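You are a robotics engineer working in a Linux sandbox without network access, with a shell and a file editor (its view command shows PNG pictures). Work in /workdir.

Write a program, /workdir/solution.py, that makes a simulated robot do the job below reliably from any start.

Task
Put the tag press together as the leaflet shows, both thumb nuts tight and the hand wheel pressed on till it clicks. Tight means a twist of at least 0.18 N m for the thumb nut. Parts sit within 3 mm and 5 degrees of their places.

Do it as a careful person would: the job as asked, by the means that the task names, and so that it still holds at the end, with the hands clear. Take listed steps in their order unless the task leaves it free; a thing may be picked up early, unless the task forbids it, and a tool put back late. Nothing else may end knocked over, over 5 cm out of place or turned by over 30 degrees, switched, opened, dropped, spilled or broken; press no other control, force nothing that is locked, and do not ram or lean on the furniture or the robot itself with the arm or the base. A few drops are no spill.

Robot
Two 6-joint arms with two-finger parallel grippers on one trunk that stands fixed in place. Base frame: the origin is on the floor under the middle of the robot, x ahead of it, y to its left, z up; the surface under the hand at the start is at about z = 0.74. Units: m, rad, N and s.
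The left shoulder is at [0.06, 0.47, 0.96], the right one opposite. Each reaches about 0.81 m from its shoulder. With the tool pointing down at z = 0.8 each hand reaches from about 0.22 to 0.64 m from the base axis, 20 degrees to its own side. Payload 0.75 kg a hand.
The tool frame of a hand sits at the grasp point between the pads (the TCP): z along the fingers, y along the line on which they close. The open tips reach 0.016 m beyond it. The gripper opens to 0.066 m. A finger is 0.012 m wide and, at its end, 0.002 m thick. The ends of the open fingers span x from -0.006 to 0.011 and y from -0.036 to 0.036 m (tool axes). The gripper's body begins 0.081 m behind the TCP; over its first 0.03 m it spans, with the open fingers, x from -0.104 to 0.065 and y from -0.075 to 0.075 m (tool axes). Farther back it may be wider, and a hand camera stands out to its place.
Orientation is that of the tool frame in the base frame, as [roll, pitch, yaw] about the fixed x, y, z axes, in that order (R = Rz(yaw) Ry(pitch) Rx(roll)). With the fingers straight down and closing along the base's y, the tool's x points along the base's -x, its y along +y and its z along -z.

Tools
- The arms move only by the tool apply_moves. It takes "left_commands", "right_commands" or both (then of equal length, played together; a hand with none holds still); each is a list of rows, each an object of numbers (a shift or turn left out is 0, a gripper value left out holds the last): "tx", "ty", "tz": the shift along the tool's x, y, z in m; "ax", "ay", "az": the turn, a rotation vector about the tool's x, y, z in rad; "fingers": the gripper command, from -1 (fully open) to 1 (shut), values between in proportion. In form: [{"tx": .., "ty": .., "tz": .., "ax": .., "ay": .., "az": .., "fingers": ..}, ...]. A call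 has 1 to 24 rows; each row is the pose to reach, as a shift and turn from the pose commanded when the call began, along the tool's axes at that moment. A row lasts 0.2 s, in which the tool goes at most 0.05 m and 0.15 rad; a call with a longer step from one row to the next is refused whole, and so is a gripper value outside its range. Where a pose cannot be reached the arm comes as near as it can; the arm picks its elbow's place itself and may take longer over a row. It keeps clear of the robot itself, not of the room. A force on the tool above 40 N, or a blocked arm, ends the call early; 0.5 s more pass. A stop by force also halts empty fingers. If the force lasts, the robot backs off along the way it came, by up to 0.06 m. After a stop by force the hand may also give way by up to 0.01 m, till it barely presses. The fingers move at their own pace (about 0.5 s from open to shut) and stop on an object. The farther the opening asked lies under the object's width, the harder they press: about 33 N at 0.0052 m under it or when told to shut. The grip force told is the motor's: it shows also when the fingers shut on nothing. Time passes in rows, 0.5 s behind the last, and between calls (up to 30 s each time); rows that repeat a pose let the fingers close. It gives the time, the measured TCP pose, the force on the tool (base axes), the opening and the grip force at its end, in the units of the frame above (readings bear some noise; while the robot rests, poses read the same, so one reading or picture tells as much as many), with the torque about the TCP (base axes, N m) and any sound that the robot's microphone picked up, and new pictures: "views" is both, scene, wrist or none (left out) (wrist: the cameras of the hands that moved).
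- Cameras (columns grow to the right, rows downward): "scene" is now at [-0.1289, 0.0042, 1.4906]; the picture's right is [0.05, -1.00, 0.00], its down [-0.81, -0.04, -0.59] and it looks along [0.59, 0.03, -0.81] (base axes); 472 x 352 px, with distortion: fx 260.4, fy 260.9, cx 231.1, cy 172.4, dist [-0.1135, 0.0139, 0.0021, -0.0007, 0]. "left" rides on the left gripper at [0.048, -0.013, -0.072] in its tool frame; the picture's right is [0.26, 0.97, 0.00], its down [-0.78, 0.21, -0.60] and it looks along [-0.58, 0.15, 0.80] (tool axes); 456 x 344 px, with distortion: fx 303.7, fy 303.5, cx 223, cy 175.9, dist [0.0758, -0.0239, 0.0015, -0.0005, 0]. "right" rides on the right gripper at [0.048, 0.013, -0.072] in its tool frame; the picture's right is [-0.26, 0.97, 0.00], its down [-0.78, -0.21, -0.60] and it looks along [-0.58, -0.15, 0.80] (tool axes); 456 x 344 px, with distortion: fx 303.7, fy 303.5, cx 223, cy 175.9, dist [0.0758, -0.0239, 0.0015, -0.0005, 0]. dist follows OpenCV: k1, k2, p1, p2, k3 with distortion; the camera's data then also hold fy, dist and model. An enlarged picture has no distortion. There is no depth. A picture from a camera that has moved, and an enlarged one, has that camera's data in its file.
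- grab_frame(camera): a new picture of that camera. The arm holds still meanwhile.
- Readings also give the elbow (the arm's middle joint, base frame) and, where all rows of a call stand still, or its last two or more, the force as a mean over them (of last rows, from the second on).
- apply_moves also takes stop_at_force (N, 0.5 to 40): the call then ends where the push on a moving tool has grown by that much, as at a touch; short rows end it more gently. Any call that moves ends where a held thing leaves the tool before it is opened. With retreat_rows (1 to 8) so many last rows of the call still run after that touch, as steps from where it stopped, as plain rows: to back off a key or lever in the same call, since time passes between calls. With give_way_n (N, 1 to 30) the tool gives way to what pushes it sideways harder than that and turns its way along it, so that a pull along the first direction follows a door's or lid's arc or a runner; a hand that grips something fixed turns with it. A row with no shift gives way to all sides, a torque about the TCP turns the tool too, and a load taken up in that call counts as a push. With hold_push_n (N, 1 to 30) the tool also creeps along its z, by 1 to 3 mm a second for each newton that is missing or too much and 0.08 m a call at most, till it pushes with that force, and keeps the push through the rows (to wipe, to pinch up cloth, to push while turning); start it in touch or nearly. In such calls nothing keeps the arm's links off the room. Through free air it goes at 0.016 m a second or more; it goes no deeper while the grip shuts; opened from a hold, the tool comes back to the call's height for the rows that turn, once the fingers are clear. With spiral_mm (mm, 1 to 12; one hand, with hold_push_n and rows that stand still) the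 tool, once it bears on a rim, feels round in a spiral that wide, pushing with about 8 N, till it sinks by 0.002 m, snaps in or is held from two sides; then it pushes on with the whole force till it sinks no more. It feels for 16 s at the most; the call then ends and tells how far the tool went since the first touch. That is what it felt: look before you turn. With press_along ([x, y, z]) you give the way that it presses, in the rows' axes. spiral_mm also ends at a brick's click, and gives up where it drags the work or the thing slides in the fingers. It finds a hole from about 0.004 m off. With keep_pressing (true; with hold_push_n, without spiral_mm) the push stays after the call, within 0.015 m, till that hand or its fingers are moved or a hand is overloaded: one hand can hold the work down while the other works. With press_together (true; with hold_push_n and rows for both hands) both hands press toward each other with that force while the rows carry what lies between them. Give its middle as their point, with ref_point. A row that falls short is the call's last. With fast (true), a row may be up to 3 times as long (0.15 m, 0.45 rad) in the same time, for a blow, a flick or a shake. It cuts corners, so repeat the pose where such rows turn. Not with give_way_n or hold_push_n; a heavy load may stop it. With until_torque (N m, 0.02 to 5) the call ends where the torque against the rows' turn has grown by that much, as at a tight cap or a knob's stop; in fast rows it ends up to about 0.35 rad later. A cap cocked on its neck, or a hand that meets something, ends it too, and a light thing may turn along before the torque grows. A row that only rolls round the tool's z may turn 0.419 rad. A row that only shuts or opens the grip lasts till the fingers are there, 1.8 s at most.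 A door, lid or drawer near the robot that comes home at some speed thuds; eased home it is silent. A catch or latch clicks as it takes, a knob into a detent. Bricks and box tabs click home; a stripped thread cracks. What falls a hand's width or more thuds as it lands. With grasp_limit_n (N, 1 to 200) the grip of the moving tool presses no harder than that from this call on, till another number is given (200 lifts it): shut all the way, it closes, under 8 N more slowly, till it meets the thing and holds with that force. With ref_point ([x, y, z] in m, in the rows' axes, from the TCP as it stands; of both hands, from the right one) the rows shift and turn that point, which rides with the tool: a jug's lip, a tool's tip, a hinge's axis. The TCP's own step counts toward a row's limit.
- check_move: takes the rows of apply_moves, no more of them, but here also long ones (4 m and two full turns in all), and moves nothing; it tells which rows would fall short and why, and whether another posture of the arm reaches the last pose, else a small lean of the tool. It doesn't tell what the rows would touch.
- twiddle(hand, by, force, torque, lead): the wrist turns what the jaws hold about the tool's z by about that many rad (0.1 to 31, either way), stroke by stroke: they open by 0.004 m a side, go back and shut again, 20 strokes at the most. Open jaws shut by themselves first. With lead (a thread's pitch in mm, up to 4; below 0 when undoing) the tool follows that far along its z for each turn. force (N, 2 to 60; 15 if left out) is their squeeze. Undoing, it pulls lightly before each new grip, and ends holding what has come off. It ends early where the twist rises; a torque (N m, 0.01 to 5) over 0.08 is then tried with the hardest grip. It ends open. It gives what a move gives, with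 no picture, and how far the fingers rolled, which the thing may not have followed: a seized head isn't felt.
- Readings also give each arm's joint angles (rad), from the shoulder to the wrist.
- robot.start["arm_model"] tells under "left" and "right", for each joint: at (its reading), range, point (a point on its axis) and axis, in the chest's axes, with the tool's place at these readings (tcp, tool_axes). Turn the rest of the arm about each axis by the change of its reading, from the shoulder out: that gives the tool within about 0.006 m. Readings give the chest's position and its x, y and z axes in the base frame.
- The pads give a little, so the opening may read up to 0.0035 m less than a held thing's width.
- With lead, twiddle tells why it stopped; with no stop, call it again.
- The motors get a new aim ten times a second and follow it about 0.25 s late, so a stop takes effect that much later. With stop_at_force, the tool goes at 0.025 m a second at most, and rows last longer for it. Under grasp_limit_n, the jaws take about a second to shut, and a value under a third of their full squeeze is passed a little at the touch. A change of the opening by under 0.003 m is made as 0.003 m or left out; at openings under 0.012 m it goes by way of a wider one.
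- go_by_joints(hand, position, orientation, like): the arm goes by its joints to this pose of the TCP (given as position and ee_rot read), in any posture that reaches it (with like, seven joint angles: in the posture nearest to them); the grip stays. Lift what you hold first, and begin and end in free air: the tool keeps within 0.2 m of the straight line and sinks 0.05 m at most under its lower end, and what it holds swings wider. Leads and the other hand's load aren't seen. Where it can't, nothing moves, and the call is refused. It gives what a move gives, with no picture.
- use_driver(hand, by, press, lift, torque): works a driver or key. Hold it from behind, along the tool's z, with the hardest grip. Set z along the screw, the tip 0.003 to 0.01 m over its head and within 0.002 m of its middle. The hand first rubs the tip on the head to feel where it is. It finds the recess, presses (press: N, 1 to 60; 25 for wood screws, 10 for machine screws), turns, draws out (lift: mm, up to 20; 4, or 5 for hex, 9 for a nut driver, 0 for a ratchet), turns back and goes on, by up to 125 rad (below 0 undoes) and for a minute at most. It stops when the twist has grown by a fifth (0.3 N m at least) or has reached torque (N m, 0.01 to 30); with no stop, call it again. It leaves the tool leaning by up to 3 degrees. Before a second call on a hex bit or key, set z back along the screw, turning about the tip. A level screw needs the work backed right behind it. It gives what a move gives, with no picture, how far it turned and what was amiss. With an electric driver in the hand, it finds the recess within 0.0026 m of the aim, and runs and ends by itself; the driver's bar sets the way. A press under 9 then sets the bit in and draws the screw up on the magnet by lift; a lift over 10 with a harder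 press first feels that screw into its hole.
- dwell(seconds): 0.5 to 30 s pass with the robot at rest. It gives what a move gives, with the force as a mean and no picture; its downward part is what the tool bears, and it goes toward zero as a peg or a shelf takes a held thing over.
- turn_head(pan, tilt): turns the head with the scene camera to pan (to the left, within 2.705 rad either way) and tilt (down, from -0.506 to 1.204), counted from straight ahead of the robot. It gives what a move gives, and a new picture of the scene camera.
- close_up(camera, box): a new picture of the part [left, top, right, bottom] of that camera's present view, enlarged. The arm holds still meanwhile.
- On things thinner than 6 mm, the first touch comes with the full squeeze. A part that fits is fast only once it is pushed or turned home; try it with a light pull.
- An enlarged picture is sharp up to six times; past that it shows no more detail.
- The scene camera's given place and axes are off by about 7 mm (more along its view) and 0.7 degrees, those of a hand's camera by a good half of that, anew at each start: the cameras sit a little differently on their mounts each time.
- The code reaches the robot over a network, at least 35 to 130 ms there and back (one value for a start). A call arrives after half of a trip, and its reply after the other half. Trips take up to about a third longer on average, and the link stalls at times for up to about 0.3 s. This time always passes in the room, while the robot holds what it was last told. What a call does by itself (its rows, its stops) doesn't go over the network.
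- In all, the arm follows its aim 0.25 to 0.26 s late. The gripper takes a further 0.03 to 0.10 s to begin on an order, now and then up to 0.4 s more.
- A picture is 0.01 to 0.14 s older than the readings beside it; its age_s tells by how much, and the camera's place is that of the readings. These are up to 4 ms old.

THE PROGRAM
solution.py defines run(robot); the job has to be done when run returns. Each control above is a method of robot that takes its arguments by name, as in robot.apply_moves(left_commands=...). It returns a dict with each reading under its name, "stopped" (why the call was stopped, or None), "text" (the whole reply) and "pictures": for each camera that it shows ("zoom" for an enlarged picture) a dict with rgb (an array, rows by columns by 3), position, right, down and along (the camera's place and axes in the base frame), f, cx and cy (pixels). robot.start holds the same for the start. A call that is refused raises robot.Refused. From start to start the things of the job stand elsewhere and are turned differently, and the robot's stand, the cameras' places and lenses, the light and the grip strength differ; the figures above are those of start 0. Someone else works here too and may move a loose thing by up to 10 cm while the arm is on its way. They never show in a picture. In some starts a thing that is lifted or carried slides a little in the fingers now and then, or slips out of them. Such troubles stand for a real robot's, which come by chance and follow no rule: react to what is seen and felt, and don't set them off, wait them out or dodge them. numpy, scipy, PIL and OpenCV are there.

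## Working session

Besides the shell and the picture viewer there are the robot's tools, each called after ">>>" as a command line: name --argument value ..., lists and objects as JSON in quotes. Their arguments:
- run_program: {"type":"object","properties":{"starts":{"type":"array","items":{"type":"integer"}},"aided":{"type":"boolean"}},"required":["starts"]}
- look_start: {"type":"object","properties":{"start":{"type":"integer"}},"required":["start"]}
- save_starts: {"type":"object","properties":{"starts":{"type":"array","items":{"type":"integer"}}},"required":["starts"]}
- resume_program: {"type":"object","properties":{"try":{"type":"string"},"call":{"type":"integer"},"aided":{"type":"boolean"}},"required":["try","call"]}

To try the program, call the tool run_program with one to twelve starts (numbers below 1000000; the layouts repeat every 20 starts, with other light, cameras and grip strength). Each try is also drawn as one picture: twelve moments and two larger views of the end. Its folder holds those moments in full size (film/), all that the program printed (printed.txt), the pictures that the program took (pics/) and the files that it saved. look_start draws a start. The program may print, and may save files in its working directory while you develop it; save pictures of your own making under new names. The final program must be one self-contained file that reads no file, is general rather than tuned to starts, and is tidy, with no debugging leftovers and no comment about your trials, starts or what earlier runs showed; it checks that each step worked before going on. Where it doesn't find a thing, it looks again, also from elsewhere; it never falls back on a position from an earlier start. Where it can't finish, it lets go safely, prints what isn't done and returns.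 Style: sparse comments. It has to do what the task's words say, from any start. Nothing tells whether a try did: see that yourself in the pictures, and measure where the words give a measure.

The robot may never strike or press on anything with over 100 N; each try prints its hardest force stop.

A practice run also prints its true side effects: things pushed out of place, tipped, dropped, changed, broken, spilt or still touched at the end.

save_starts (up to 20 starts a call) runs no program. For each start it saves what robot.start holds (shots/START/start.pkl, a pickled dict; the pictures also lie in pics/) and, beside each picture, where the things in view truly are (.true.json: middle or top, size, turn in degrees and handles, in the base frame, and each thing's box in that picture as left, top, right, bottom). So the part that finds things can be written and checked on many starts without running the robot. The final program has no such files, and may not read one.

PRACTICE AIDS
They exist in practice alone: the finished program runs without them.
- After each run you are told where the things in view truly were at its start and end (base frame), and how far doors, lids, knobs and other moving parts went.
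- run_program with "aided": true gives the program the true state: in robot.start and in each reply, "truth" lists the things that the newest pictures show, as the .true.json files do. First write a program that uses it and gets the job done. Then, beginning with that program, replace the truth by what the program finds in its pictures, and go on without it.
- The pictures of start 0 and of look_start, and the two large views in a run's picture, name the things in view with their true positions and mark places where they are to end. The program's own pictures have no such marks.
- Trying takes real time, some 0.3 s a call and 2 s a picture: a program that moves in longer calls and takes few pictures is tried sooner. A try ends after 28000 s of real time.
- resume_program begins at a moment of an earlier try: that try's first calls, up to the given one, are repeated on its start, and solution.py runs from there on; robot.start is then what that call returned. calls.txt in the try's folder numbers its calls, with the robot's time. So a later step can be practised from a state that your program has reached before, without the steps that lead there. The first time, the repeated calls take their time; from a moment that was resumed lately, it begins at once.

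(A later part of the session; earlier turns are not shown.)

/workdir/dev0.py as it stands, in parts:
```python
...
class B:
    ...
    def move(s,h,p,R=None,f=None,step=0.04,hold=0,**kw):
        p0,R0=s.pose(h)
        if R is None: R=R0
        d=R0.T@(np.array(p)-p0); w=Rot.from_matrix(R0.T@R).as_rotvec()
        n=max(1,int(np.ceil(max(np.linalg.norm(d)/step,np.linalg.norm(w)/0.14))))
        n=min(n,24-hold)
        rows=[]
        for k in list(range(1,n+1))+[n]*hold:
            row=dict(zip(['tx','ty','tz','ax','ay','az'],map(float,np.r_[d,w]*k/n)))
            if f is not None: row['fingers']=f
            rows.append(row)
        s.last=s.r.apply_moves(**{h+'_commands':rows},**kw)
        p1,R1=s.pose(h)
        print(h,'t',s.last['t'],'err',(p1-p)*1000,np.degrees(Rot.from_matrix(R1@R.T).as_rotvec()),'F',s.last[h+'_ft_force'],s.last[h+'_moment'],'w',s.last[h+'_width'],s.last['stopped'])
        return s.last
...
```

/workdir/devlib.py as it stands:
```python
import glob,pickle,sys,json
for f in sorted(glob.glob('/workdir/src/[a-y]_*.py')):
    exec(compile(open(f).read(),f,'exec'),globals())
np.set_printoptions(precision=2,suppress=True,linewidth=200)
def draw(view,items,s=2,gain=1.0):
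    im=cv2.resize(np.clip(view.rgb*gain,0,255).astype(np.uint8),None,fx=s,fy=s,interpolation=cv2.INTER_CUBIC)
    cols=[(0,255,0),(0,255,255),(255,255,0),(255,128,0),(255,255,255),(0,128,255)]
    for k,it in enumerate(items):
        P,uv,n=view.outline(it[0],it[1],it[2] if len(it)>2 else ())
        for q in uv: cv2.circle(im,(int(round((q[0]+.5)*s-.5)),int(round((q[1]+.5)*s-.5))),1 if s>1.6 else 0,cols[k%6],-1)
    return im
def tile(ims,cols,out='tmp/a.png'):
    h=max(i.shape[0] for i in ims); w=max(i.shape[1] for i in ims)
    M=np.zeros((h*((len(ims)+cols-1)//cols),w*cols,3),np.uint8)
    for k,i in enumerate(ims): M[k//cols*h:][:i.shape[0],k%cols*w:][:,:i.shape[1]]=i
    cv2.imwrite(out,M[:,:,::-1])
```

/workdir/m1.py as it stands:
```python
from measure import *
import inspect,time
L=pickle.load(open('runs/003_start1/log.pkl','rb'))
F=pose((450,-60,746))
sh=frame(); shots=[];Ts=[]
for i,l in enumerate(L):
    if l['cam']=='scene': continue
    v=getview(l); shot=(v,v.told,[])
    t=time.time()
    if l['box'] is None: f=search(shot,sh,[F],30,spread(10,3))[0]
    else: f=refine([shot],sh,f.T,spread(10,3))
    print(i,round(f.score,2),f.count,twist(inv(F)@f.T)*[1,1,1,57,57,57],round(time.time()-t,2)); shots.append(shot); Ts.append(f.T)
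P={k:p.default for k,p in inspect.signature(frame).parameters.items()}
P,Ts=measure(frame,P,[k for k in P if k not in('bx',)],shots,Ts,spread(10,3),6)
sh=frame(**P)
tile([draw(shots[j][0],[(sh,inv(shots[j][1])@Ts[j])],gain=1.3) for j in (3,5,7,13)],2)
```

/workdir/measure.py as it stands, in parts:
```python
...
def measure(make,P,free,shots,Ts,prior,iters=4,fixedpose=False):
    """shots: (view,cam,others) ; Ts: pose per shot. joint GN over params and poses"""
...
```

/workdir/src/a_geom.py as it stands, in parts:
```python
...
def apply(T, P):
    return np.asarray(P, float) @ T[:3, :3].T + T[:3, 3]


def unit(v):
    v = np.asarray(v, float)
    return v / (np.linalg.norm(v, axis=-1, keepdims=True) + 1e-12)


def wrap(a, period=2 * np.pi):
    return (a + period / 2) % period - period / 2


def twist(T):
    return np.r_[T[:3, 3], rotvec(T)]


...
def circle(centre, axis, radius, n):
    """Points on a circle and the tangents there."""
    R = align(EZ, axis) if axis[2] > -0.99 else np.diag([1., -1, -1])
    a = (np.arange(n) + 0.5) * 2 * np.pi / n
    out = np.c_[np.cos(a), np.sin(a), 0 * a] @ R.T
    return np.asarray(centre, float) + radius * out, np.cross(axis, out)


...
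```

View /workdir/tmp/a.png

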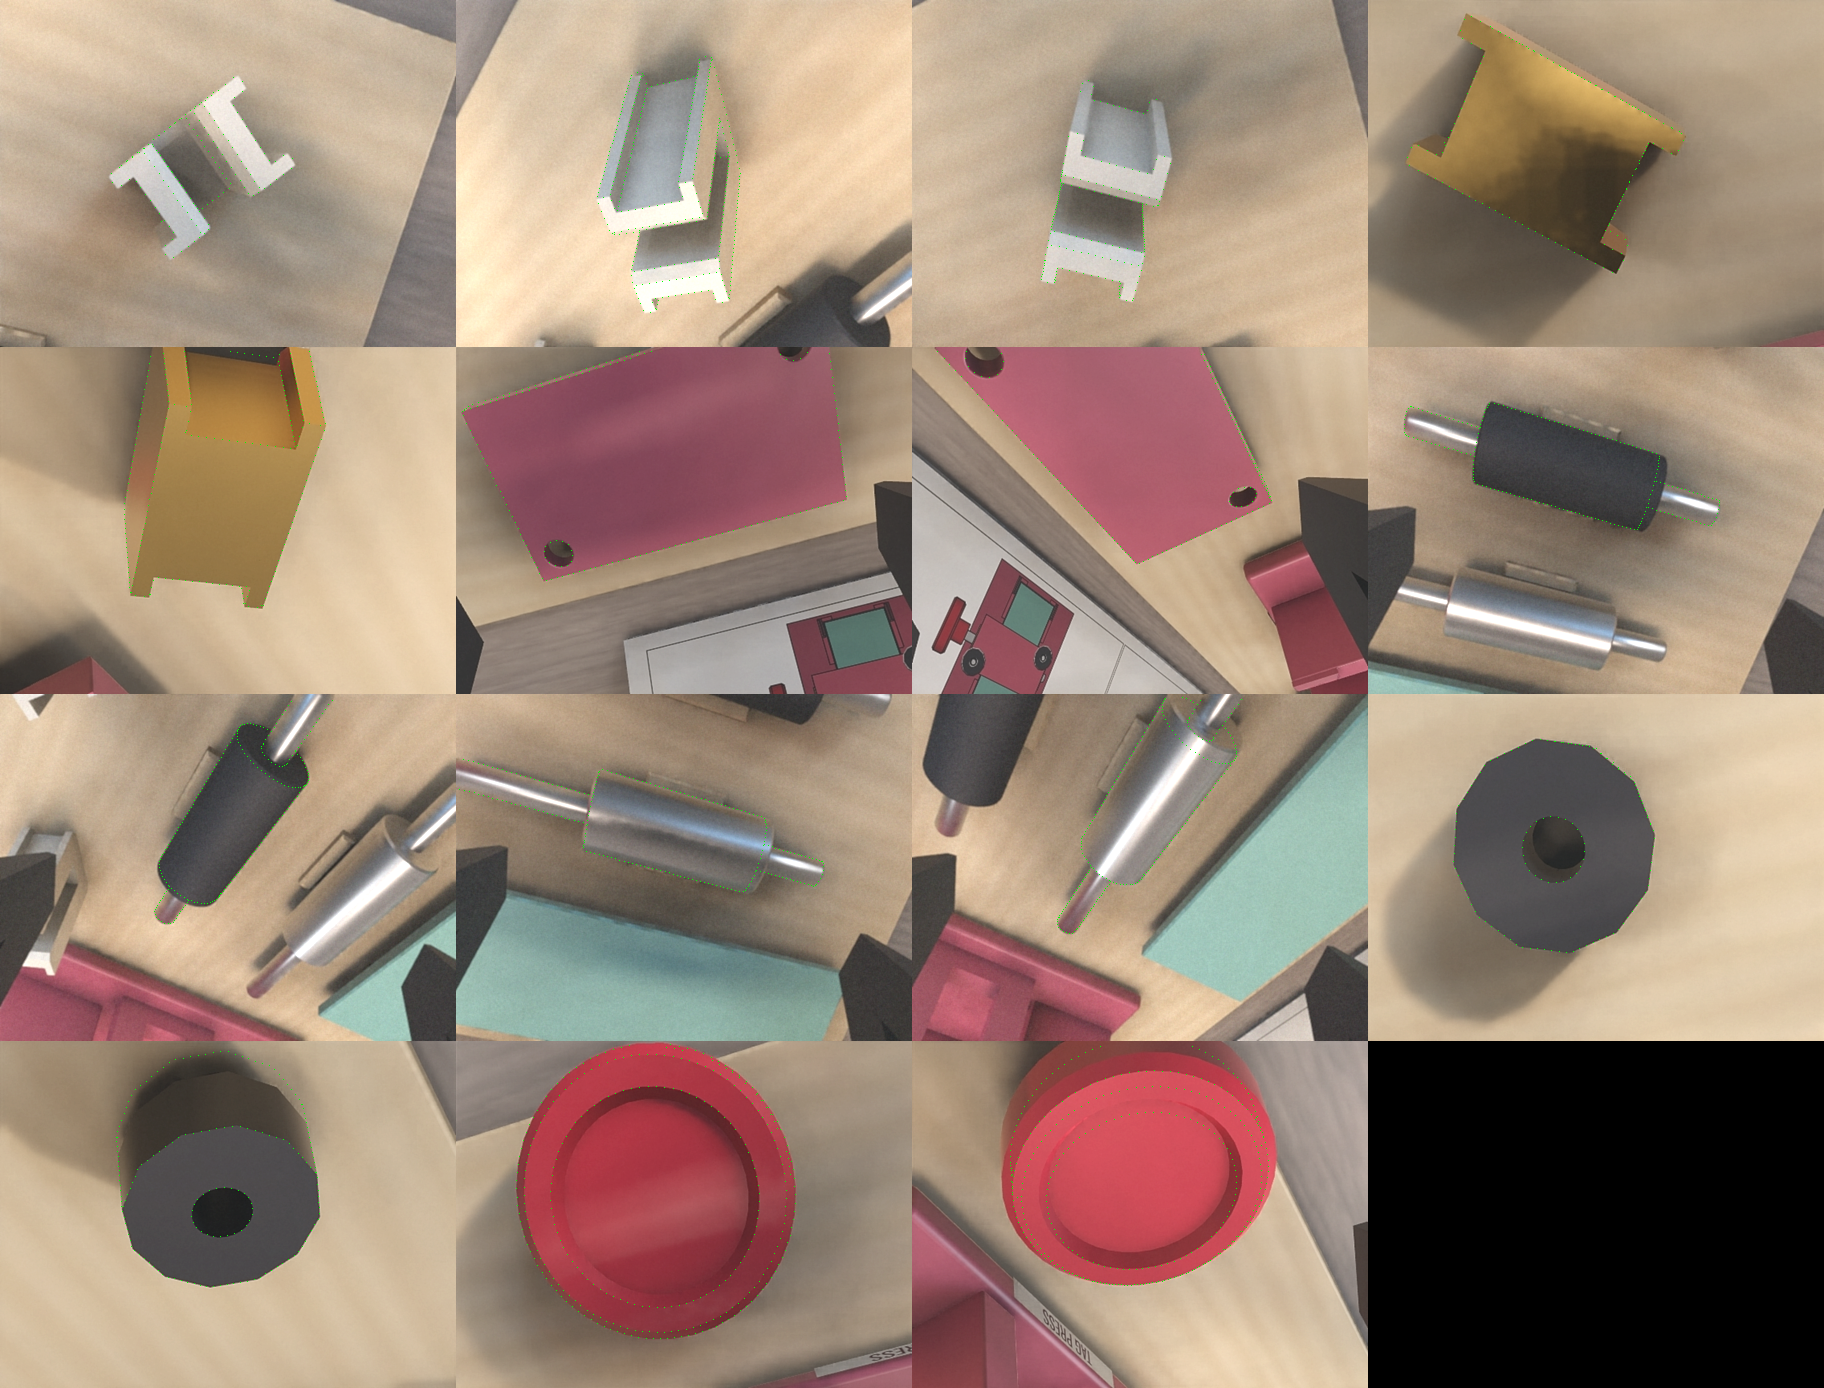

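```bash
cd /workdir
cat > src/e_kin.py <<'EOF'


# ---------------------------------------------------------------- kinematics

class Chain:
    """Forward and inverse kinematics of one arm, from the model that the robot gives."""
    JOINTS = [0, 1, 3, 4, 5, 6]

    def __init__(self, model, chest):
        pick = lambda key: np.array(model[key], float)[self.JOINTS]
        self.limits = pick('range')
        self.points = apply(chest, 1000 * pick('point'))
        self.axes = unit(pick('axis')) @ chest[:3, :3].T
        axes = Rotation.from_matrix(np.array(model['tool_axes']).T).as_matrix()
        self.tool = chest @ pose(1000 * np.array(model['tcp']), axes)
        self.tool, self.points, self.axes = self.frames(-pick('at'))
        self.shoulder, self.elbow, self.wrist = self.points[[1, 2, 4]]
        self.wrist_in_tool = apply(inv(self.tool), self.wrist)
        self.upper = np.linalg.norm(self.elbow - self.shoulder)
        self.fore = np.linalg.norm(self.wrist - self.elbow)

    def frames(self, q):
        T, points, axes = np.eye(4), [], []
        for p, a, angle in zip(self.points, self.axes, q):
            points.append(apply(T, p))
            axes.append(T[:3, :3] @ a)
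            R = rot(a * angle)
            T = T @ pose(p - R @ p, R)
        return T @ self.tool, np.array(points), np.array(axes)

    def forward(self, q):
        return self.frames(q)[0]

    def jacobian(self, q):
        T, points, axes = self.frames(q)
        return np.vstack([np.cross(axes, T[:3, 3] - points).T, axes.T])

    def stretch(self, T):
        """How far the wrist is from the shoulder with the tool at T."""
        return np.linalg.norm(apply(T, self.wrist_in_tool) - self.shoulder)

    def inverse(self, T, near=None):
        """Joint angles with the elbow up, or None where T is out of reach."""
        def angle(axis, a, b):
            a, b = a - axis * (a @ axis), b - axis * (b @ axis)
            return np.arctan2(axis @ np.cross(a, b), a @ b)

        A = self.axes
        w = apply(T, self.wrist_in_tool) - self.shoulder
        c = (w @ w - self.upper ** 2 - self.fore ** 2) / (2 * self.upper * self.fore)
        if abs(c) >= 1:
            return None
        upper, fore = self.elbow - self.shoulder, self.wrist - self.elbow
        q = np.zeros(6)
        q[0] = angle(A[0], np.cross(A[1], EZ), w)
        q[2] = np.arccos(c) - angle(A[2], upper, fore)
        R = rot(A[0] * q[0])
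        q[1] = angle(A[1], upper + rot(A[2] * q[2]) @ fore, R.T @ w)
        R = (R @ rot(A[1] * q[1]) @ rot(A[2] * q[2])).T @ T[:3, :3] @ self.tool[:3, :3].T
        options = []
        for sign in (1, -1) if near is not None else (1,):
            q[4] = sign * np.arccos(np.clip(A[5] @ R @ A[5], -1, 1))
            q[3] = angle(A[3], rot(A[4] * q[4]) @ A[5], R @ A[5])
            q[5] = angle(A[5], A[4], (rot(A[3] * q[3]) @ rot(A[4] * q[4])).T @ R @ A[4])
            options.append(q.copy())
        if near is None:
            return options[0]
        return min((near + wrap(o - near) for o in options), key=lambda o: np.abs(o - near).sum())
EOF
cat > build.sh <<'EOF'
#!/bin/bash
# usage: build.sh main.py  -> solution.py = src/[a-y]_*.py + main
cd /workdir; cat src/[a-y]_*.py "$@" > solution.py; python3 -m py_compile solution.py
EOF
chmod +x build.sh; mkdir -p exp; cat > exp/e1.py <<'EOF'

import pickle
DOWN=np.diag([-1.,1,-1])
class B:
    def __init__(s,robot):
        s.r=robot; s.last=robot.start; s.log=[]; s.pics=[]
        s.cmd={h:s.pose(h) for h in('left','right')}
        chest=pose(1000*np.array(s.last['chest position']))
        s.ch={h:Chain(robot.start['arm_model'][h],chest) for h in s.cmd}
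    def pose(s,h):
        return pose(1000*np.array(s.last[h+'_position']),Rotation.from_euler('xyz',s.last[h+'_ee_rot']).as_matrix())
    def go(s,h,T,f=None,step=40,hold=0,tag='',**kw):
        x=twist(inv(s.cmd[h])@T)
        n=max(1,int(np.ceil(max(np.linalg.norm(x[:3])/step,np.linalg.norm(x[3:])/0.14))))
        rows=[]
        for k in list(range(1,n+1))+[n]*hold:
            row=dict(zip(['tx','ty','tz','ax','ay','az'],map(float,x*[.001,.001,.001,1,1,1]*k/n)))
            if f is not None: row['fingers']=f
            rows.append(row)
        s.last=s.r.apply_moves(**{h+'_commands':rows},**kw); s.cmd[h]=T
        s.log.append(dict(h=h,cmd=T,T=s.pose(h),tag=tag,r={k:v for k,v in s.last.items() if k!='pictures'}))
    def pic(s,cam,box=None,tag=''):
        r=s.r.grab_frame(camera=cam) if box is None else s.r.close_up(camera=cam,box=box)
        s.pics.append(dict(cam=cam,box=box,r=r,tag=tag,last={k:v for k,v in s.last.items() if k!='pictures'}))
def run(robot):
    b=B(robot); rng=np.random.default_rng(0)
    D=lambda p,yaw=0,pitch=0:pose(p,rot(EZ*yaw*DEG)@rot(EY*pitch*DEG)@DOWN)
    b.go('left',D((300,300,980)))
    for h,c in (('right',(380,-150,930)),):
        T0=D(c); ch=b.ch[h]; q0=ch.inverse(T0)
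        b.go(h,T0)
        for j in range(6):
            for a in [2,4,6,6.2,6.4,6.6,6,5.5,5,4.5,4,3.5,3,2,0]:
                q=q0.copy(); q[j]+=a*DEG*(-1 if j in(1,2) else 1)
                b.go(h,ch.forward(q),tag=f'j{j}')
        for k in range(3): b.go(h,T0,hold=4,tag='hold')
        for k in range(40):
            b.go(h,D(np.array(c)+rng.uniform(-1,1,3)*[70,100,30],rng.uniform(0,90),rng.uniform(-30,0)),tag='rand')
    for h,p in (('right',(330,-330,800)),('left',(230,380,820))):
        b.go(h,D((p[0],p[1],950))); 
    for f in (-1,-0.5,0,0.5,1):
        b.go('left',b.cmd['left'],f=f,hold=2); b.go('right',b.cmd['right'],f=f,hold=2)
        b.pic('left',tag='own'); b.pic('right',tag='own')
    b.go('left',D((330,150,960),-90,-35),f=-1)
    for yaw in (0,45,90,135):
        b.go('right',D((330,-70,920),yaw),f=-0.2)
        b.pic('left',tag='side'); b.pic('scene',[180,90,300,180],tag='side')
    pickle.dump((b.log,b.pics,{k:v for k,v in robot.start.items()}),open('log.pkl','wb'))
EOF
./build.sh exp/e1.py; python3 - <<'EOF'
from devlib import *
np.set_printoptions(precision=3)
for s in (0,1,5):
  st=pickle.load(open(f'shots/{s}/start.pkl','rb'))
  for h in('left','right'):
    ch=Chain(st['arm_model'][h],pose(1000*np.array(st['chest position'])))
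    T=pose(1000*np.array(st[h+'_position']),Rotation.from_euler('xyz',st[h+'_ee_rot']).as_matrix())
    q=np.array(st[h+'_joint angles'])[Chain.JOINTS]
    print(ch.inverse(T)-q, twist(inv(T)@ch.forward(ch.inverse(T))),ch.wrist_in_tool,ch.upper)
print(ch.axes,ch.points,ch.tool,ch.limits)
EOF
```

```text
[-0.001 -0.    -0.     0.     0.     0.001] [-0.018 -0.042 -0.     0.    -0.    -0.   ] [  -0.116   -0.037 -199.748] 305.8931185888299
[ 0.001 -0.    -0.001 -0.001  0.002  0.   ] [-0.017  0.054  0.     0.     0.    -0.   ] [  -0.094    0.018 -199.757] 305.8509604366152
[ 0.001 -0.001  0.001 -0.     0.     0.   ] [ 0.006 -0.017 -0.    -0.     0.     0.   ] [  -0.08    -0.037 -199.741] 305.8588890321811
[-0.     0.001 -0.     0.     0.001 -0.002] [ 0.02   0.024  0.    -0.    -0.     0.   ] [  -0.109   -0.008 -199.743] 305.90165086184163
[-0.    -0.001  0.002 -0.    -0.002 -0.001] [-0.002  0.014  0.     0.    -0.    -0.   ] [  -0.054   -0.03  -199.748] 305.85012669606647
[-0.001  0.001 -0.    -0.    -0.001 -0.002] [-0.04  -0.072  0.     0.     0.    -0.   ] [  -0.154   -0.002 -199.754] 305.8590198114157
[[ 0.  0.  1.]
 [-0.  1.  0.]
 [-0.  1. -0.]
 [ 0. -0.  1.]
 [-0.  1.  0.]
 [-0. -0.  1.]] [[  60.1   -469.9    912.1  ]
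 [  60.1   -469.9    960.2  ]
 [ 119.608 -469.89  1260.214]
 [ 119.595 -469.895 1460.236]
 [ 119.591 -469.941 1560.27 ]
 [ 119.623 -469.932 1665.099]] [[   1.      -0.001   -0.001  119.575]
 [   0.001    1.      -0.    -469.967]
 [   0.001    0.       1.    1760.025]
 [   0.       0.       0.       1.   ]] [[-3.054  3.054]
 [-1.815  1.222]
 [ 0.035  3.107]
 [-3.054  3.054]
 [-1.833  2.199]
 [-3.054  3.054]]
```

>>> run_program --starts '[1]'

```text
start 1: the program ran to its end; ended at 176 s after 170 calls; force stops 0; side effects: none; picture: runs/005_start1/film.png
truly, at the start (base frame, m): forked bearing middle [0.366, 0.05, 0.772], turned 28.0 degrees; brass pressure block middle [0.474, -0.292, 0.755], turned 138.0 degrees; forked bearing middle [0.344, 0.156, 0.772], turned 52.0 degrees; brass pressure block middle [0.384, -0.317, 0.755], turned -168.0 degrees; black roller middle [0.415, 0.115, 0.76], turned 0.0 degrees; steel roller middle [0.475, 0.105, 0.76], turned 1.0 degrees; press bed plate middle [0.54, 0.122, 0.76], turned 0.0 degrees; press bridge middle [0.538, -0.22, 0.76], turned -90.0 degrees; thumb nut middle [0.317, -0.298, 0.754], turned 127.0 degrees; thumb nut middle [0.325, -0.232, 0.754], turned 172.0 degrees; hand wheel middle [0.317, -0.108, 0.76], turned -110.0 degrees; tag press frame middle [0.45, -0.06, 0.807], turned -90.0 degrees; tag press board middle [0.44, -0.06, 0.748], turned -90.0 degrees; tea towel middle [0.643, 0.377, 0.762], its own corners [[0.779, 0.391, 0.741], [0.659, 0.439, 0.741], [0.516, 0.293, 0.741], [0.623, 0.431, 0.77]], 20% lying open; tag press leaflet middle [0.702, -0.048, 0.873], turned -90.0 degrees
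truly, at the end (base frame, m): forked bearing middle [0.366, 0.05, 0.772], turned 28.0 degrees; brass pressure block middle [0.474, -0.292, 0.755], turned 138.0 degrees; forked bearing middle [0.344, 0.156, 0.772], turned 52.0 degrees; brass pressure block middle [0.384, -0.317, 0.755], turned -168.0 degrees; black roller middle [0.415, 0.115, 0.76], turned 0.0 degrees; steel roller middle [0.475, 0.105, 0.76], turned 1.0 degrees; press bed plate middle [0.54, 0.122, 0.76], turned 0.0 degrees; press bridge middle [0.538, -0.22, 0.76], turned -90.0 degrees; thumb nut middle [0.317, -0.298, 0.754], turned 127.0 degrees; thumb nut middle [0.325, -0.232, 0.754], turned 172.0 degrees; hand wheel middle [0.317, -0.108, 0.76], turned -110.0 degrees; tag press frame middle [0.45, -0.06, 0.807], turned -90.0 degrees; tag press board middle [0.44, -0.06, 0.748], turned -90.0 degrees; tag press leaflet middle [0.702, -0.048, 0.873], turned -90.0 degrees; tea towel middle [0.643, 0.377, 0.762], its own corners [[0.779, 0.391, 0.741], [0.659, 0.439, 0.741], [0.516, 0.293, 0.741], [0.623, 0.431, 0.77]], 20% lying open
```

```bash
cd /workdir; cat > a1.py <<'EOF'
from devlib import *
import matplotlib; matplotlib.use('Agg'); import matplotlib.pyplot as plt
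log,pics,st=pickle.load(open(sorted(glob.glob('runs/*/log.pkl'))[-1],'rb'))
h='right'; ch=Chain(st['arm_model'][h],pose(1000*np.array(st['chest position'])))
E=[l for l in log if l['h']==h and l['tag']]
qc=np.array([ch.inverse(l['cmd']) for l in E]); q=np.array([ch.inverse(l['T']) for l in E])
tau=np.array([ch.jacobian(a).T@np.r_[np.array(l['r'][h+'_ft_force'])/1000,l['r'][h+'_moment']] for a,l in zip(q,E)])
fig,ax=plt.subplots(6,3,figsize=(18,14))
for j in range(6):
    m=np.array([l['tag']==f'j{j}' for l in E])
    ax[j,0].plot(qc[m,j]/DEG,q[m,j]/DEG,'.-'); ax[j,0].plot(qc[m,j]/DEG,qc[m,j]/DEG,'k:')
    ax[j,1].plot((q-qc)[:,j]/DEG,'.-'); ax[j,1].plot(np.sign(np.diff(qc[:,j],prepend=0).round(4))*0.2,'r.',ms=3); ax[j,1].grid()
    ax[j,2].plot((q-qc)[:,j]/DEG,tau[:,j],'.'); ax[j,2].grid()
plt.tight_layout(); plt.savefig('tmp/a.png',dpi=90)
EOF
python3 a1.py
```

```text
Traceback (most recent call last):
  File "/workdir/a1.py", line 2, in <module>
    import matplotlib; matplotlib.use('Agg'); import matplotlib.pyplot as plt
    ^^^^^^^^^^^^^^^^^
ModuleNotFoundError: No module named 'matplotlib'
```

```bash
cd /workdir; cat >> devlib.py <<'EOF'
def plot(series,w=600,h=220,title='',lines=True):
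    im=np.full((h,w,3),255,np.uint8)
    X=np.concatenate([np.asarray(s[0],float) for s in series]); Y=np.concatenate([np.asarray(s[1],float) for s in series])
    x0,x1,y0,y1=X.min(),X.max()+1e-9,Y.min(),Y.max()+1e-9
    P=lambda x,y:(int(45+(x-x0)/(x1-x0)*(w-55)),int(h-18-(y-y0)/(y1-y0)*(h-30)))
    for y in np.linspace(y0,y1,5): cv2.line(im,P(x0,y),P(x1,y),(225,225,225)); cv2.putText(im,f'{y:.2f}',(0,P(x0,y)[1]+4),0,0.35,(0,0,0))
    for x in np.linspace(x0,x1,5): cv2.line(im,P(x,y0),P(x,y1),(225,225,225)); cv2.putText(im,f'{x:.2f}',(P(x,y0)[0]-18,h-4),0,0.35,(0,0,0))
    for k,s in enumerate(series):
        c=[(0,0,220),(220,0,0),(0,150,0),(200,120,0),(150,0,150),(0,150,150)][k%6]; pts=[P(a,b) for a,b in zip(s[0],s[1])]
        if lines and (len(s)<3): cv2.polylines(im,[np.array(pts)],False,c)
        for p in pts: cv2.circle(im,p,2,c,-1)
    cv2.putText(im,title,(50,12),0,0.45,(0,0,0)); return im
def lastrun(): return sorted(glob.glob('/workdir/runs/*'))[-1]
EOF
cat > a1.py <<'EOF'
from devlib import *
log,pics,st=pickle.load(open('runs/005_start1/log.pkl','rb'))
h='right'; ch=Chain(st['arm_model'][h],pose(1000*np.array(st['chest position'])))
E=[l for l in log if l['h']==h and l['tag']]
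qc=np.array([ch.inverse(l['cmd']) for l in E]); q=np.array([ch.inverse(l['T']) for l in E])
tau=np.array([ch.jacobian(a).T@np.r_[np.array(l['r'][h+'_ft_force'])/1000,l['r'][h+'_moment']] for a,l in zip(q,E)])
ims=[];n=np.arange(len(E))
for j in range(6):
    m=np.array([l['tag']==f'j{j}' for l in E])
    ims+=[plot([(qc[m,j]/DEG,(q-qc)[m,j]/DEG)],w=450,title=f'j{j} q-qc vs qc'),plot([(n,(q-qc)[:,j]/DEG),(n,np.sign(np.diff(qc[:,j],prepend=0).round(3))*0.1,0)],w=900),plot([((q-qc)[:,j]/DEG,tau[:,j])],w=450,lines=False,title='tau vs q-qc')]
cv2.imwrite('tmp/a.png',np.vstack([np.hstack(ims[3*j:3*j+3]) for j in range(6)])[:,:,::-1])
EOF
python3 a1.py
```

```text
(no output)
```

View /workdir/tmp/a.png

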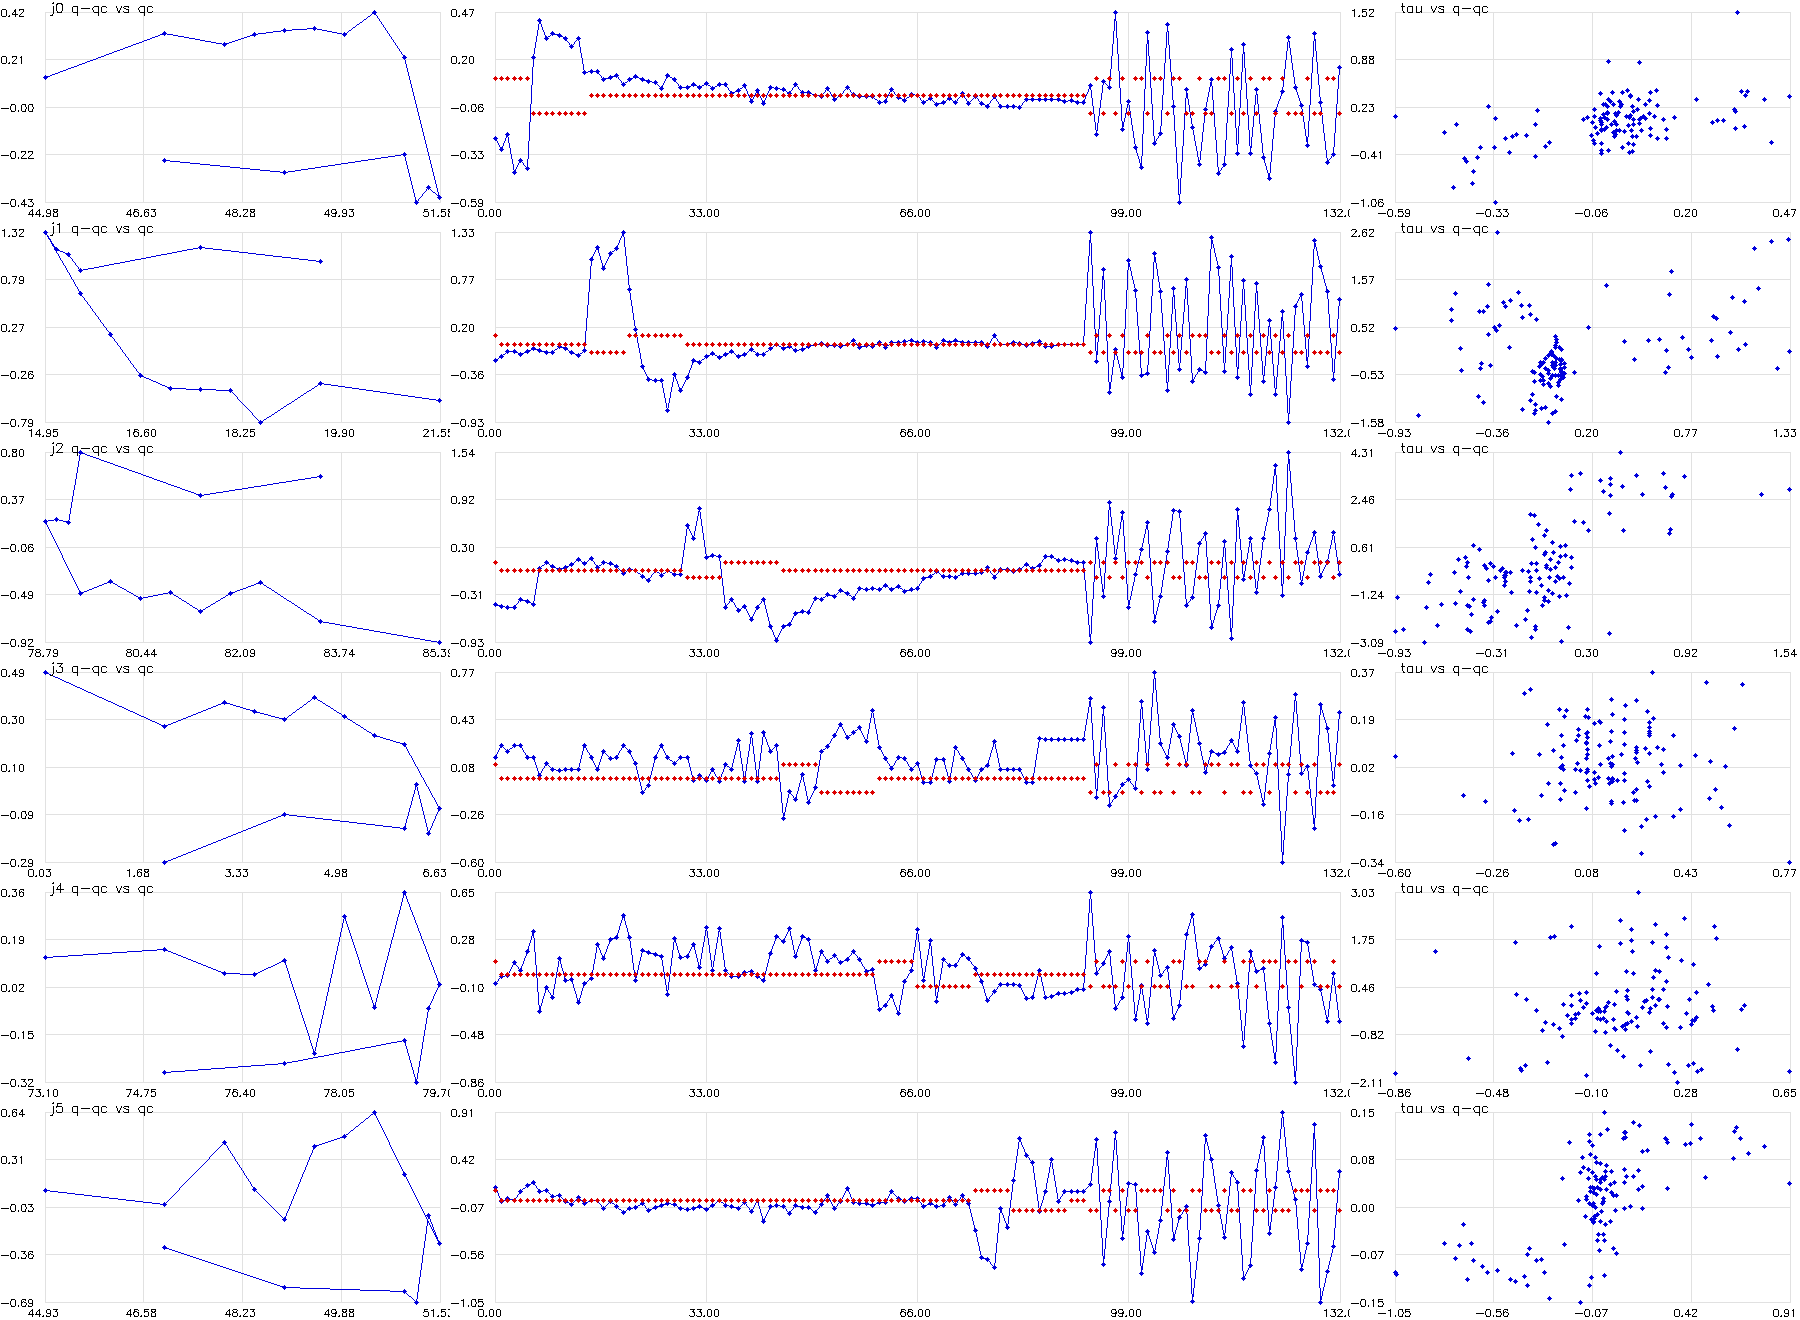

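```bash
cd /workdir; python3 - <<'EOF'
from devlib import *
log,pics,st=pickle.load(open('runs/005_start1/log.pkl','rb'))
ims=[]
for i,l in enumerate(pics):
    if i in (2,3,6,7): continue
    p=l['r']['pictures']; p=p.get('zoom',p.get(l['cam'])); im=(255*(p['rgb']/255.)**0.6).astype(np.uint8)
    cv2.putText(im,f"{i} {l['cam']} {l['last']['right_width']}",(5,20),0,0.6,(255,255,0),2); ims.append(im)
tile(ims,4)
print([l['last']['left_width'] for l in pics[:10:2]],[l['last']['left_grip_force'] for l in pics[:10:2]])
EOF
```

```text
[0.0661, 0.05, 0.0329, 0.0169, 0.0] [0.1, 0.1, 0.0, 0.0, 23.7]
```

View /workdir/tmp/a.png

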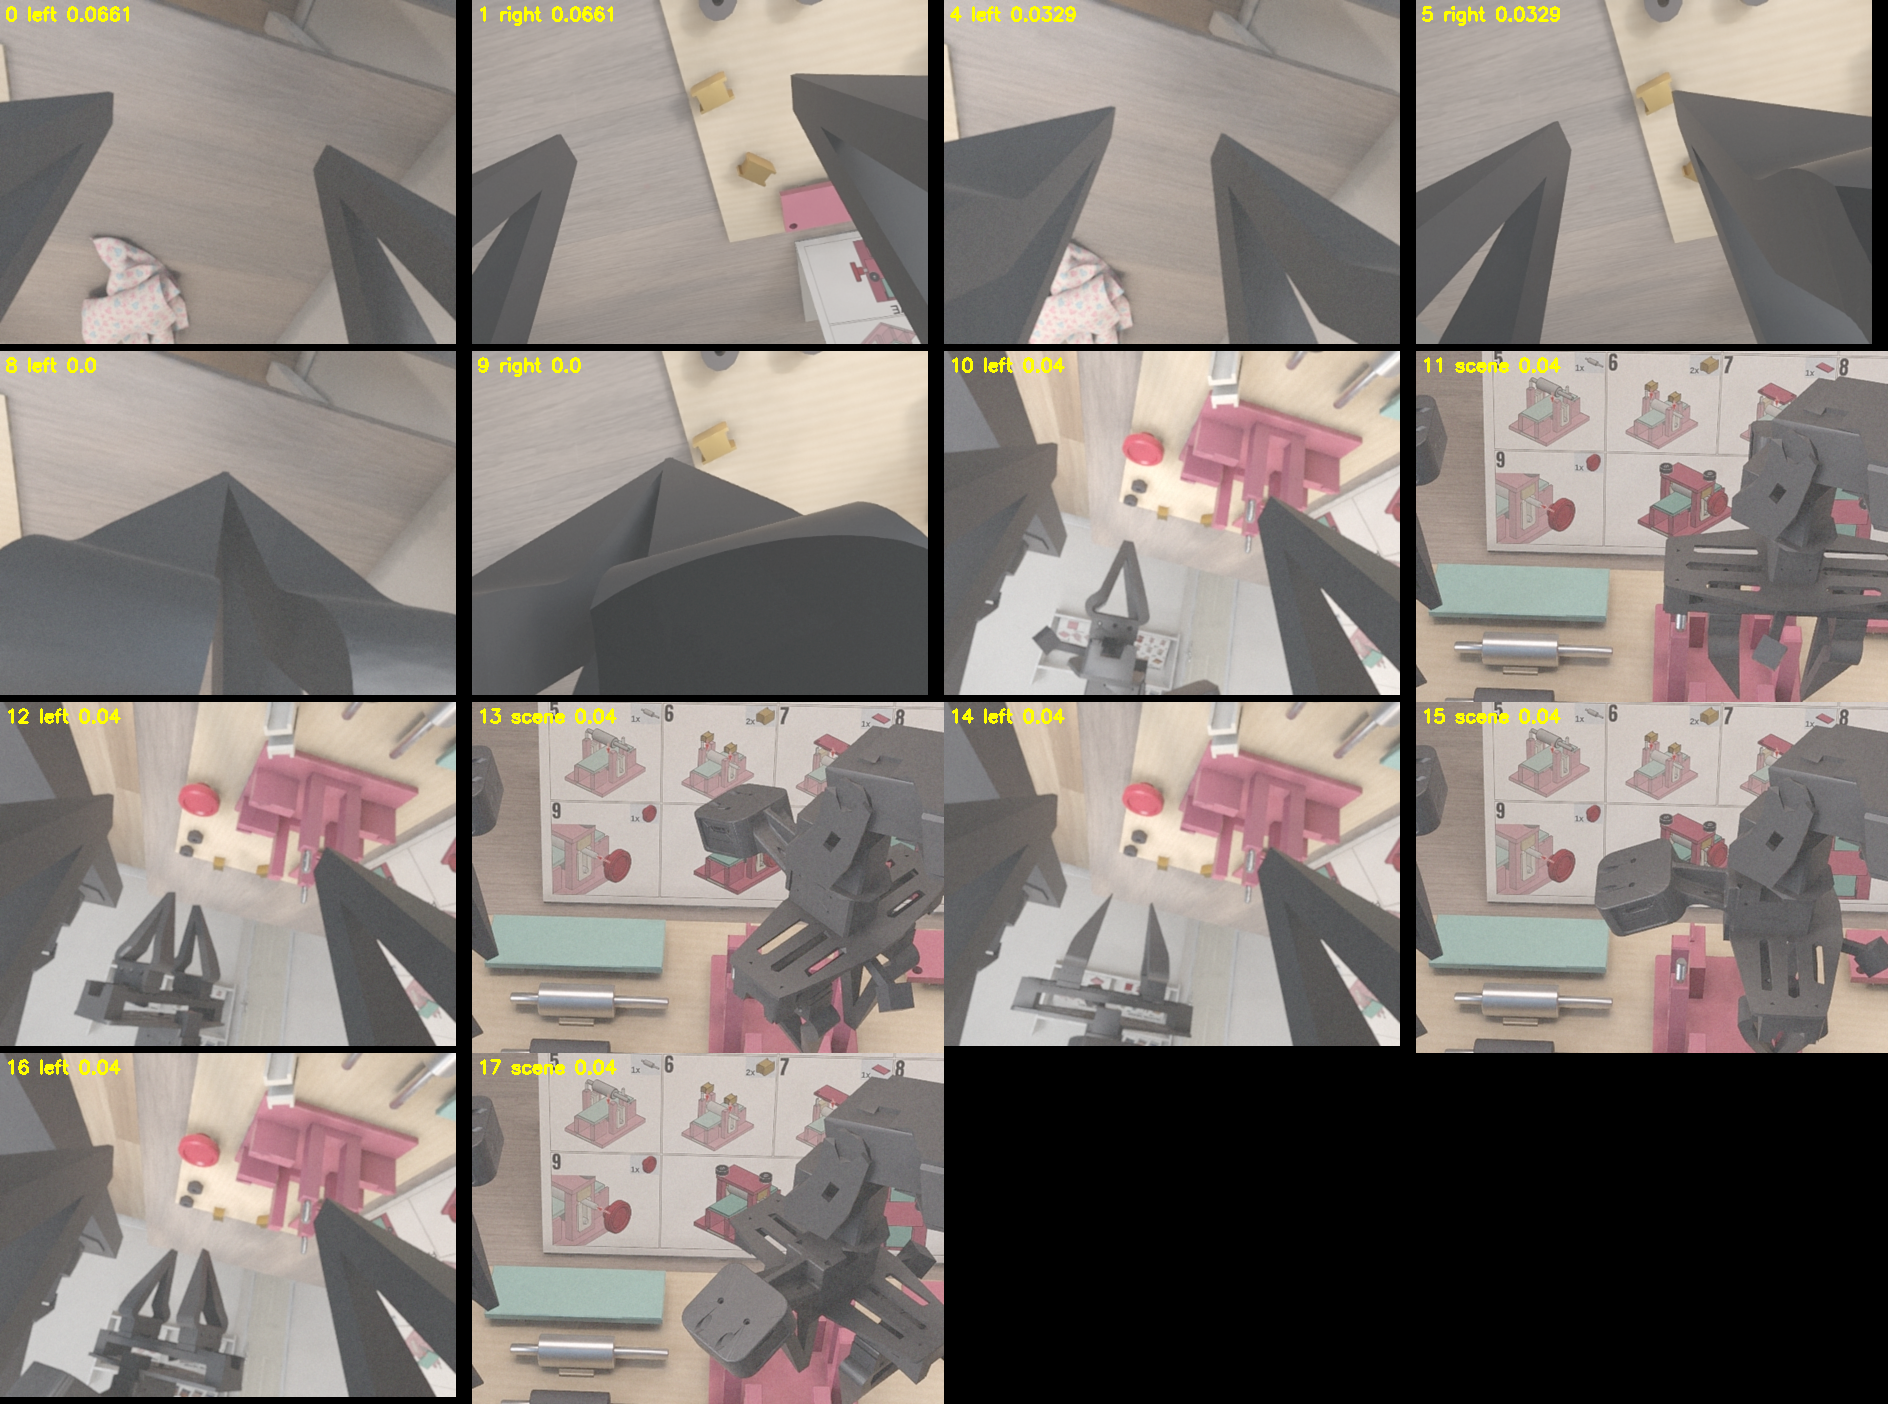

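```bash
cd /workdir
python3 - <<'EOF'
s=open('/workdir/exp/e1.py').read()
s=s[:s.index('def run(robot)')]
open('/workdir/exp/base.py','w').write(s)
EOF
cat > exp/e2.py <<'EOF'
def run(robot):
    b=B(robot); rng=np.random.default_rng(0)
    D=lambda p,yaw=0,pitch=0:pose(p,rot(EZ*yaw*DEG)@rot(EY*pitch*DEG)@DOWN)
    b.go('left',D((300,300,980)))
    h='right'; T0=D((410,-60,920),20,-5); ch=b.ch[h]; q0=ch.inverse(T0)
    b.go(h,D((400,-60,960))); b.go(h,T0); b.pic(h,tag='j')
    for j in range(6):
        for a in [2.5,1.7,1,-0.5,0.3,0]:
            q=q0.copy(); q[j]+=a*DEG*(-1 if j in(1,2) else 1)
            b.go(h,ch.forward(q),tag=f'j{j}'); b.pic(h,tag=f'j{j}')
    for k in range(14):
        yaw=rng.uniform(-30,120); pitch=rng.uniform(-35,5)
        T=D((450,-60,800),yaw,pitch)@pose((25,0,-rng.uniform(125,150)))
        if ch.stretch(T)>595 or T[2,3]<895: continue
        b.go(h,T,tag='rand'); b.pic(h,tag='rand')
    b.go('right',D((300,-60,960)),f=-1)
    b.go('left',D((300,100,985),-90,-45),f=-1)
    for yaw in (0,90,180-40):
        b.go('right',D((300,-60,960),yaw),f=-0.2)
        b.pic('left',tag='side'); b.pic('left',[120,172,348,344],tag='side')
    pickle.dump((b.log,b.pics,{k:v for k,v in robot.start.items()}),open('log.pkl','wb'))
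EOF
./build.sh exp/base.py exp/e2.py
```

```text
(no output)
```

>>> run_program --starts '[2,14]'

```text
start 2: the program ran to its end; ended at 73 s after 115 calls; force stops 0; side effects: none; picture: runs/006_start2/film.png
truly, at the start (base frame, m): forked bearing middle [0.356, 0.051, 0.772], turned 178.0 degrees; brass pressure block middle [0.305, -0.271, 0.755], turned 177.0 degrees; forked bearing middle [0.347, 0.176, 0.772], turned -148.0 degrees; brass pressure block middle [0.33, -0.224, 0.755], turned -72.0 degrees; black roller middle [0.415, 0.115, 0.76], turned 0.0 degrees; steel roller middle [0.475, 0.105, 0.76], turned 1.0 degrees; press bed plate middle [0.54, 0.122, 0.76], turned 0.0 degrees; press bridge middle [0.538, -0.22, 0.76], turned -90.0 degrees; thumb nut middle [0.316, -0.033, 0.754], turned 29.0 degrees; thumb nut middle [0.435, -0.237, 0.754], turned -8.0 degrees; hand wheel middle [0.347, -0.337, 0.76], turned 80.0 degrees; tag press frame middle [0.45, -0.06, 0.807], turned -90.0 degrees; tag press board middle [0.44, -0.06, 0.748], turned -90.0 degrees; tea towel middle [0.643, 0.377, 0.762], its own corners [[0.779, 0.391, 0.741], [0.659, 0.439, 0.741], [0.516, 0.293, 0.741], [0.623, 0.431, 0.77]], 20% lying open; tag press leaflet middle [0.73, -0.064, 0.873], turned -84.0 degrees
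truly, at the end (base frame, m): forked bearing middle [0.356, 0.051, 0.772], turned 178.0 degrees; brass pressure block middle [0.305, -0.271, 0.755], turned 177.0 degrees; forked bearing middle [0.347, 0.176, 0.772], turned -148.0 degrees; brass pressure block middle [0.33, -0.224, 0.755], turned -72.0 degrees; black roller middle [0.415, 0.115, 0.76], turned 0.0 degrees; steel roller middle [0.475, 0.105, 0.76], turned 1.0 degrees; press bed plate middle [0.54, 0.122, 0.76], turned 0.0 degrees; press bridge middle [0.538, -0.22, 0.76], turned -90.0 degrees; thumb nut middle [0.316, -0.033, 0.754], turned 29.0 degrees; thumb nut middle [0.435, -0.237, 0.754], turned -8.0 degrees; hand wheel middle [0.347, -0.337, 0.76], turned 80.0 degrees; tag press frame middle [0.45, -0.06, 0.807], turned -90.0 degrees; tag press board middle [0.44, -0.06, 0.748], turned -90.0 degrees; tag press leaflet middle [0.73, -0.064, 0.873], turned -84.0 degrees

start 14: the program ran to its end; ended at 75 s after 115 calls; force stops 0; side effects: none; picture: runs/006_start14/film.png
truly, at the start (base frame, m): forked bearing middle [0.362, 0.072, 0.772], turned -58.0 degrees; brass pressure block middle [0.296, -0.224, 0.755], turned 107.0 degrees; forked bearing middle [0.345, 0.125, 0.772], turned -90.0 degrees; brass pressure block middle [0.466, -0.182, 0.755], turned 114.0 degrees; black roller middle [0.415, 0.115, 0.76], turned 0.0 degrees; steel roller middle [0.475, 0.105, 0.76], turned 1.0 degrees; press bed plate middle [0.54, 0.122, 0.76], turned 0.0 degrees; press bridge middle [0.538, -0.22, 0.76], turned -90.0 degrees; thumb nut middle [0.343, -0.308, 0.754], turned -167.0 degrees; thumb nut middle [0.312, -0.122, 0.754], turned -89.0 degrees; hand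 wheel middle [0.411, -0.311, 0.76], turned 6.0 degrees; tag press frame middle [0.45, -0.06, 0.807], turned -90.0 degrees; tag press board middle [0.44, -0.06, 0.748], turned -90.0 degrees; tag press leaflet middle [0.713, -0.07, 0.873], turned -94.0 degrees
truly, at the end (base frame, m): forked bearing middle [0.362, 0.072, 0.772], turned -58.0 degrees; brass pressure block middle [0.296, -0.224, 0.755], turned 107.0 degrees; forked bearing middle [0.345, 0.125, 0.772], turned -90.0 degrees; brass pressure block middle [0.466, -0.182, 0.755], turned 114.0 degrees; black roller middle [0.415, 0.115, 0.76], turned 0.0 degrees; steel roller middle [0.475, 0.105, 0.76], turned 1.0 degrees; press bed plate middle [0.54, 0.122, 0.76], turned 0.0 degrees; press bridge middle [0.538, -0.22, 0.76], turned -90.0 degrees; thumb nut middle [0.343, -0.308, 0.754], turned -167.0 degrees; thumb nut middle [0.312, -0.122, 0.754], turned -89.0 degrees; hand wheel middle [0.411, -0.311, 0.76], turned 6.0 degrees; tag press frame middle [0.45, -0.06, 0.807], turned -90.0 degrees; tag press board middle [0.44, -0.06, 0.748], turned -90.0 degrees; tag press leaflet middle [0.713, -0.07, 0.873], turned -94.0 degrees
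```

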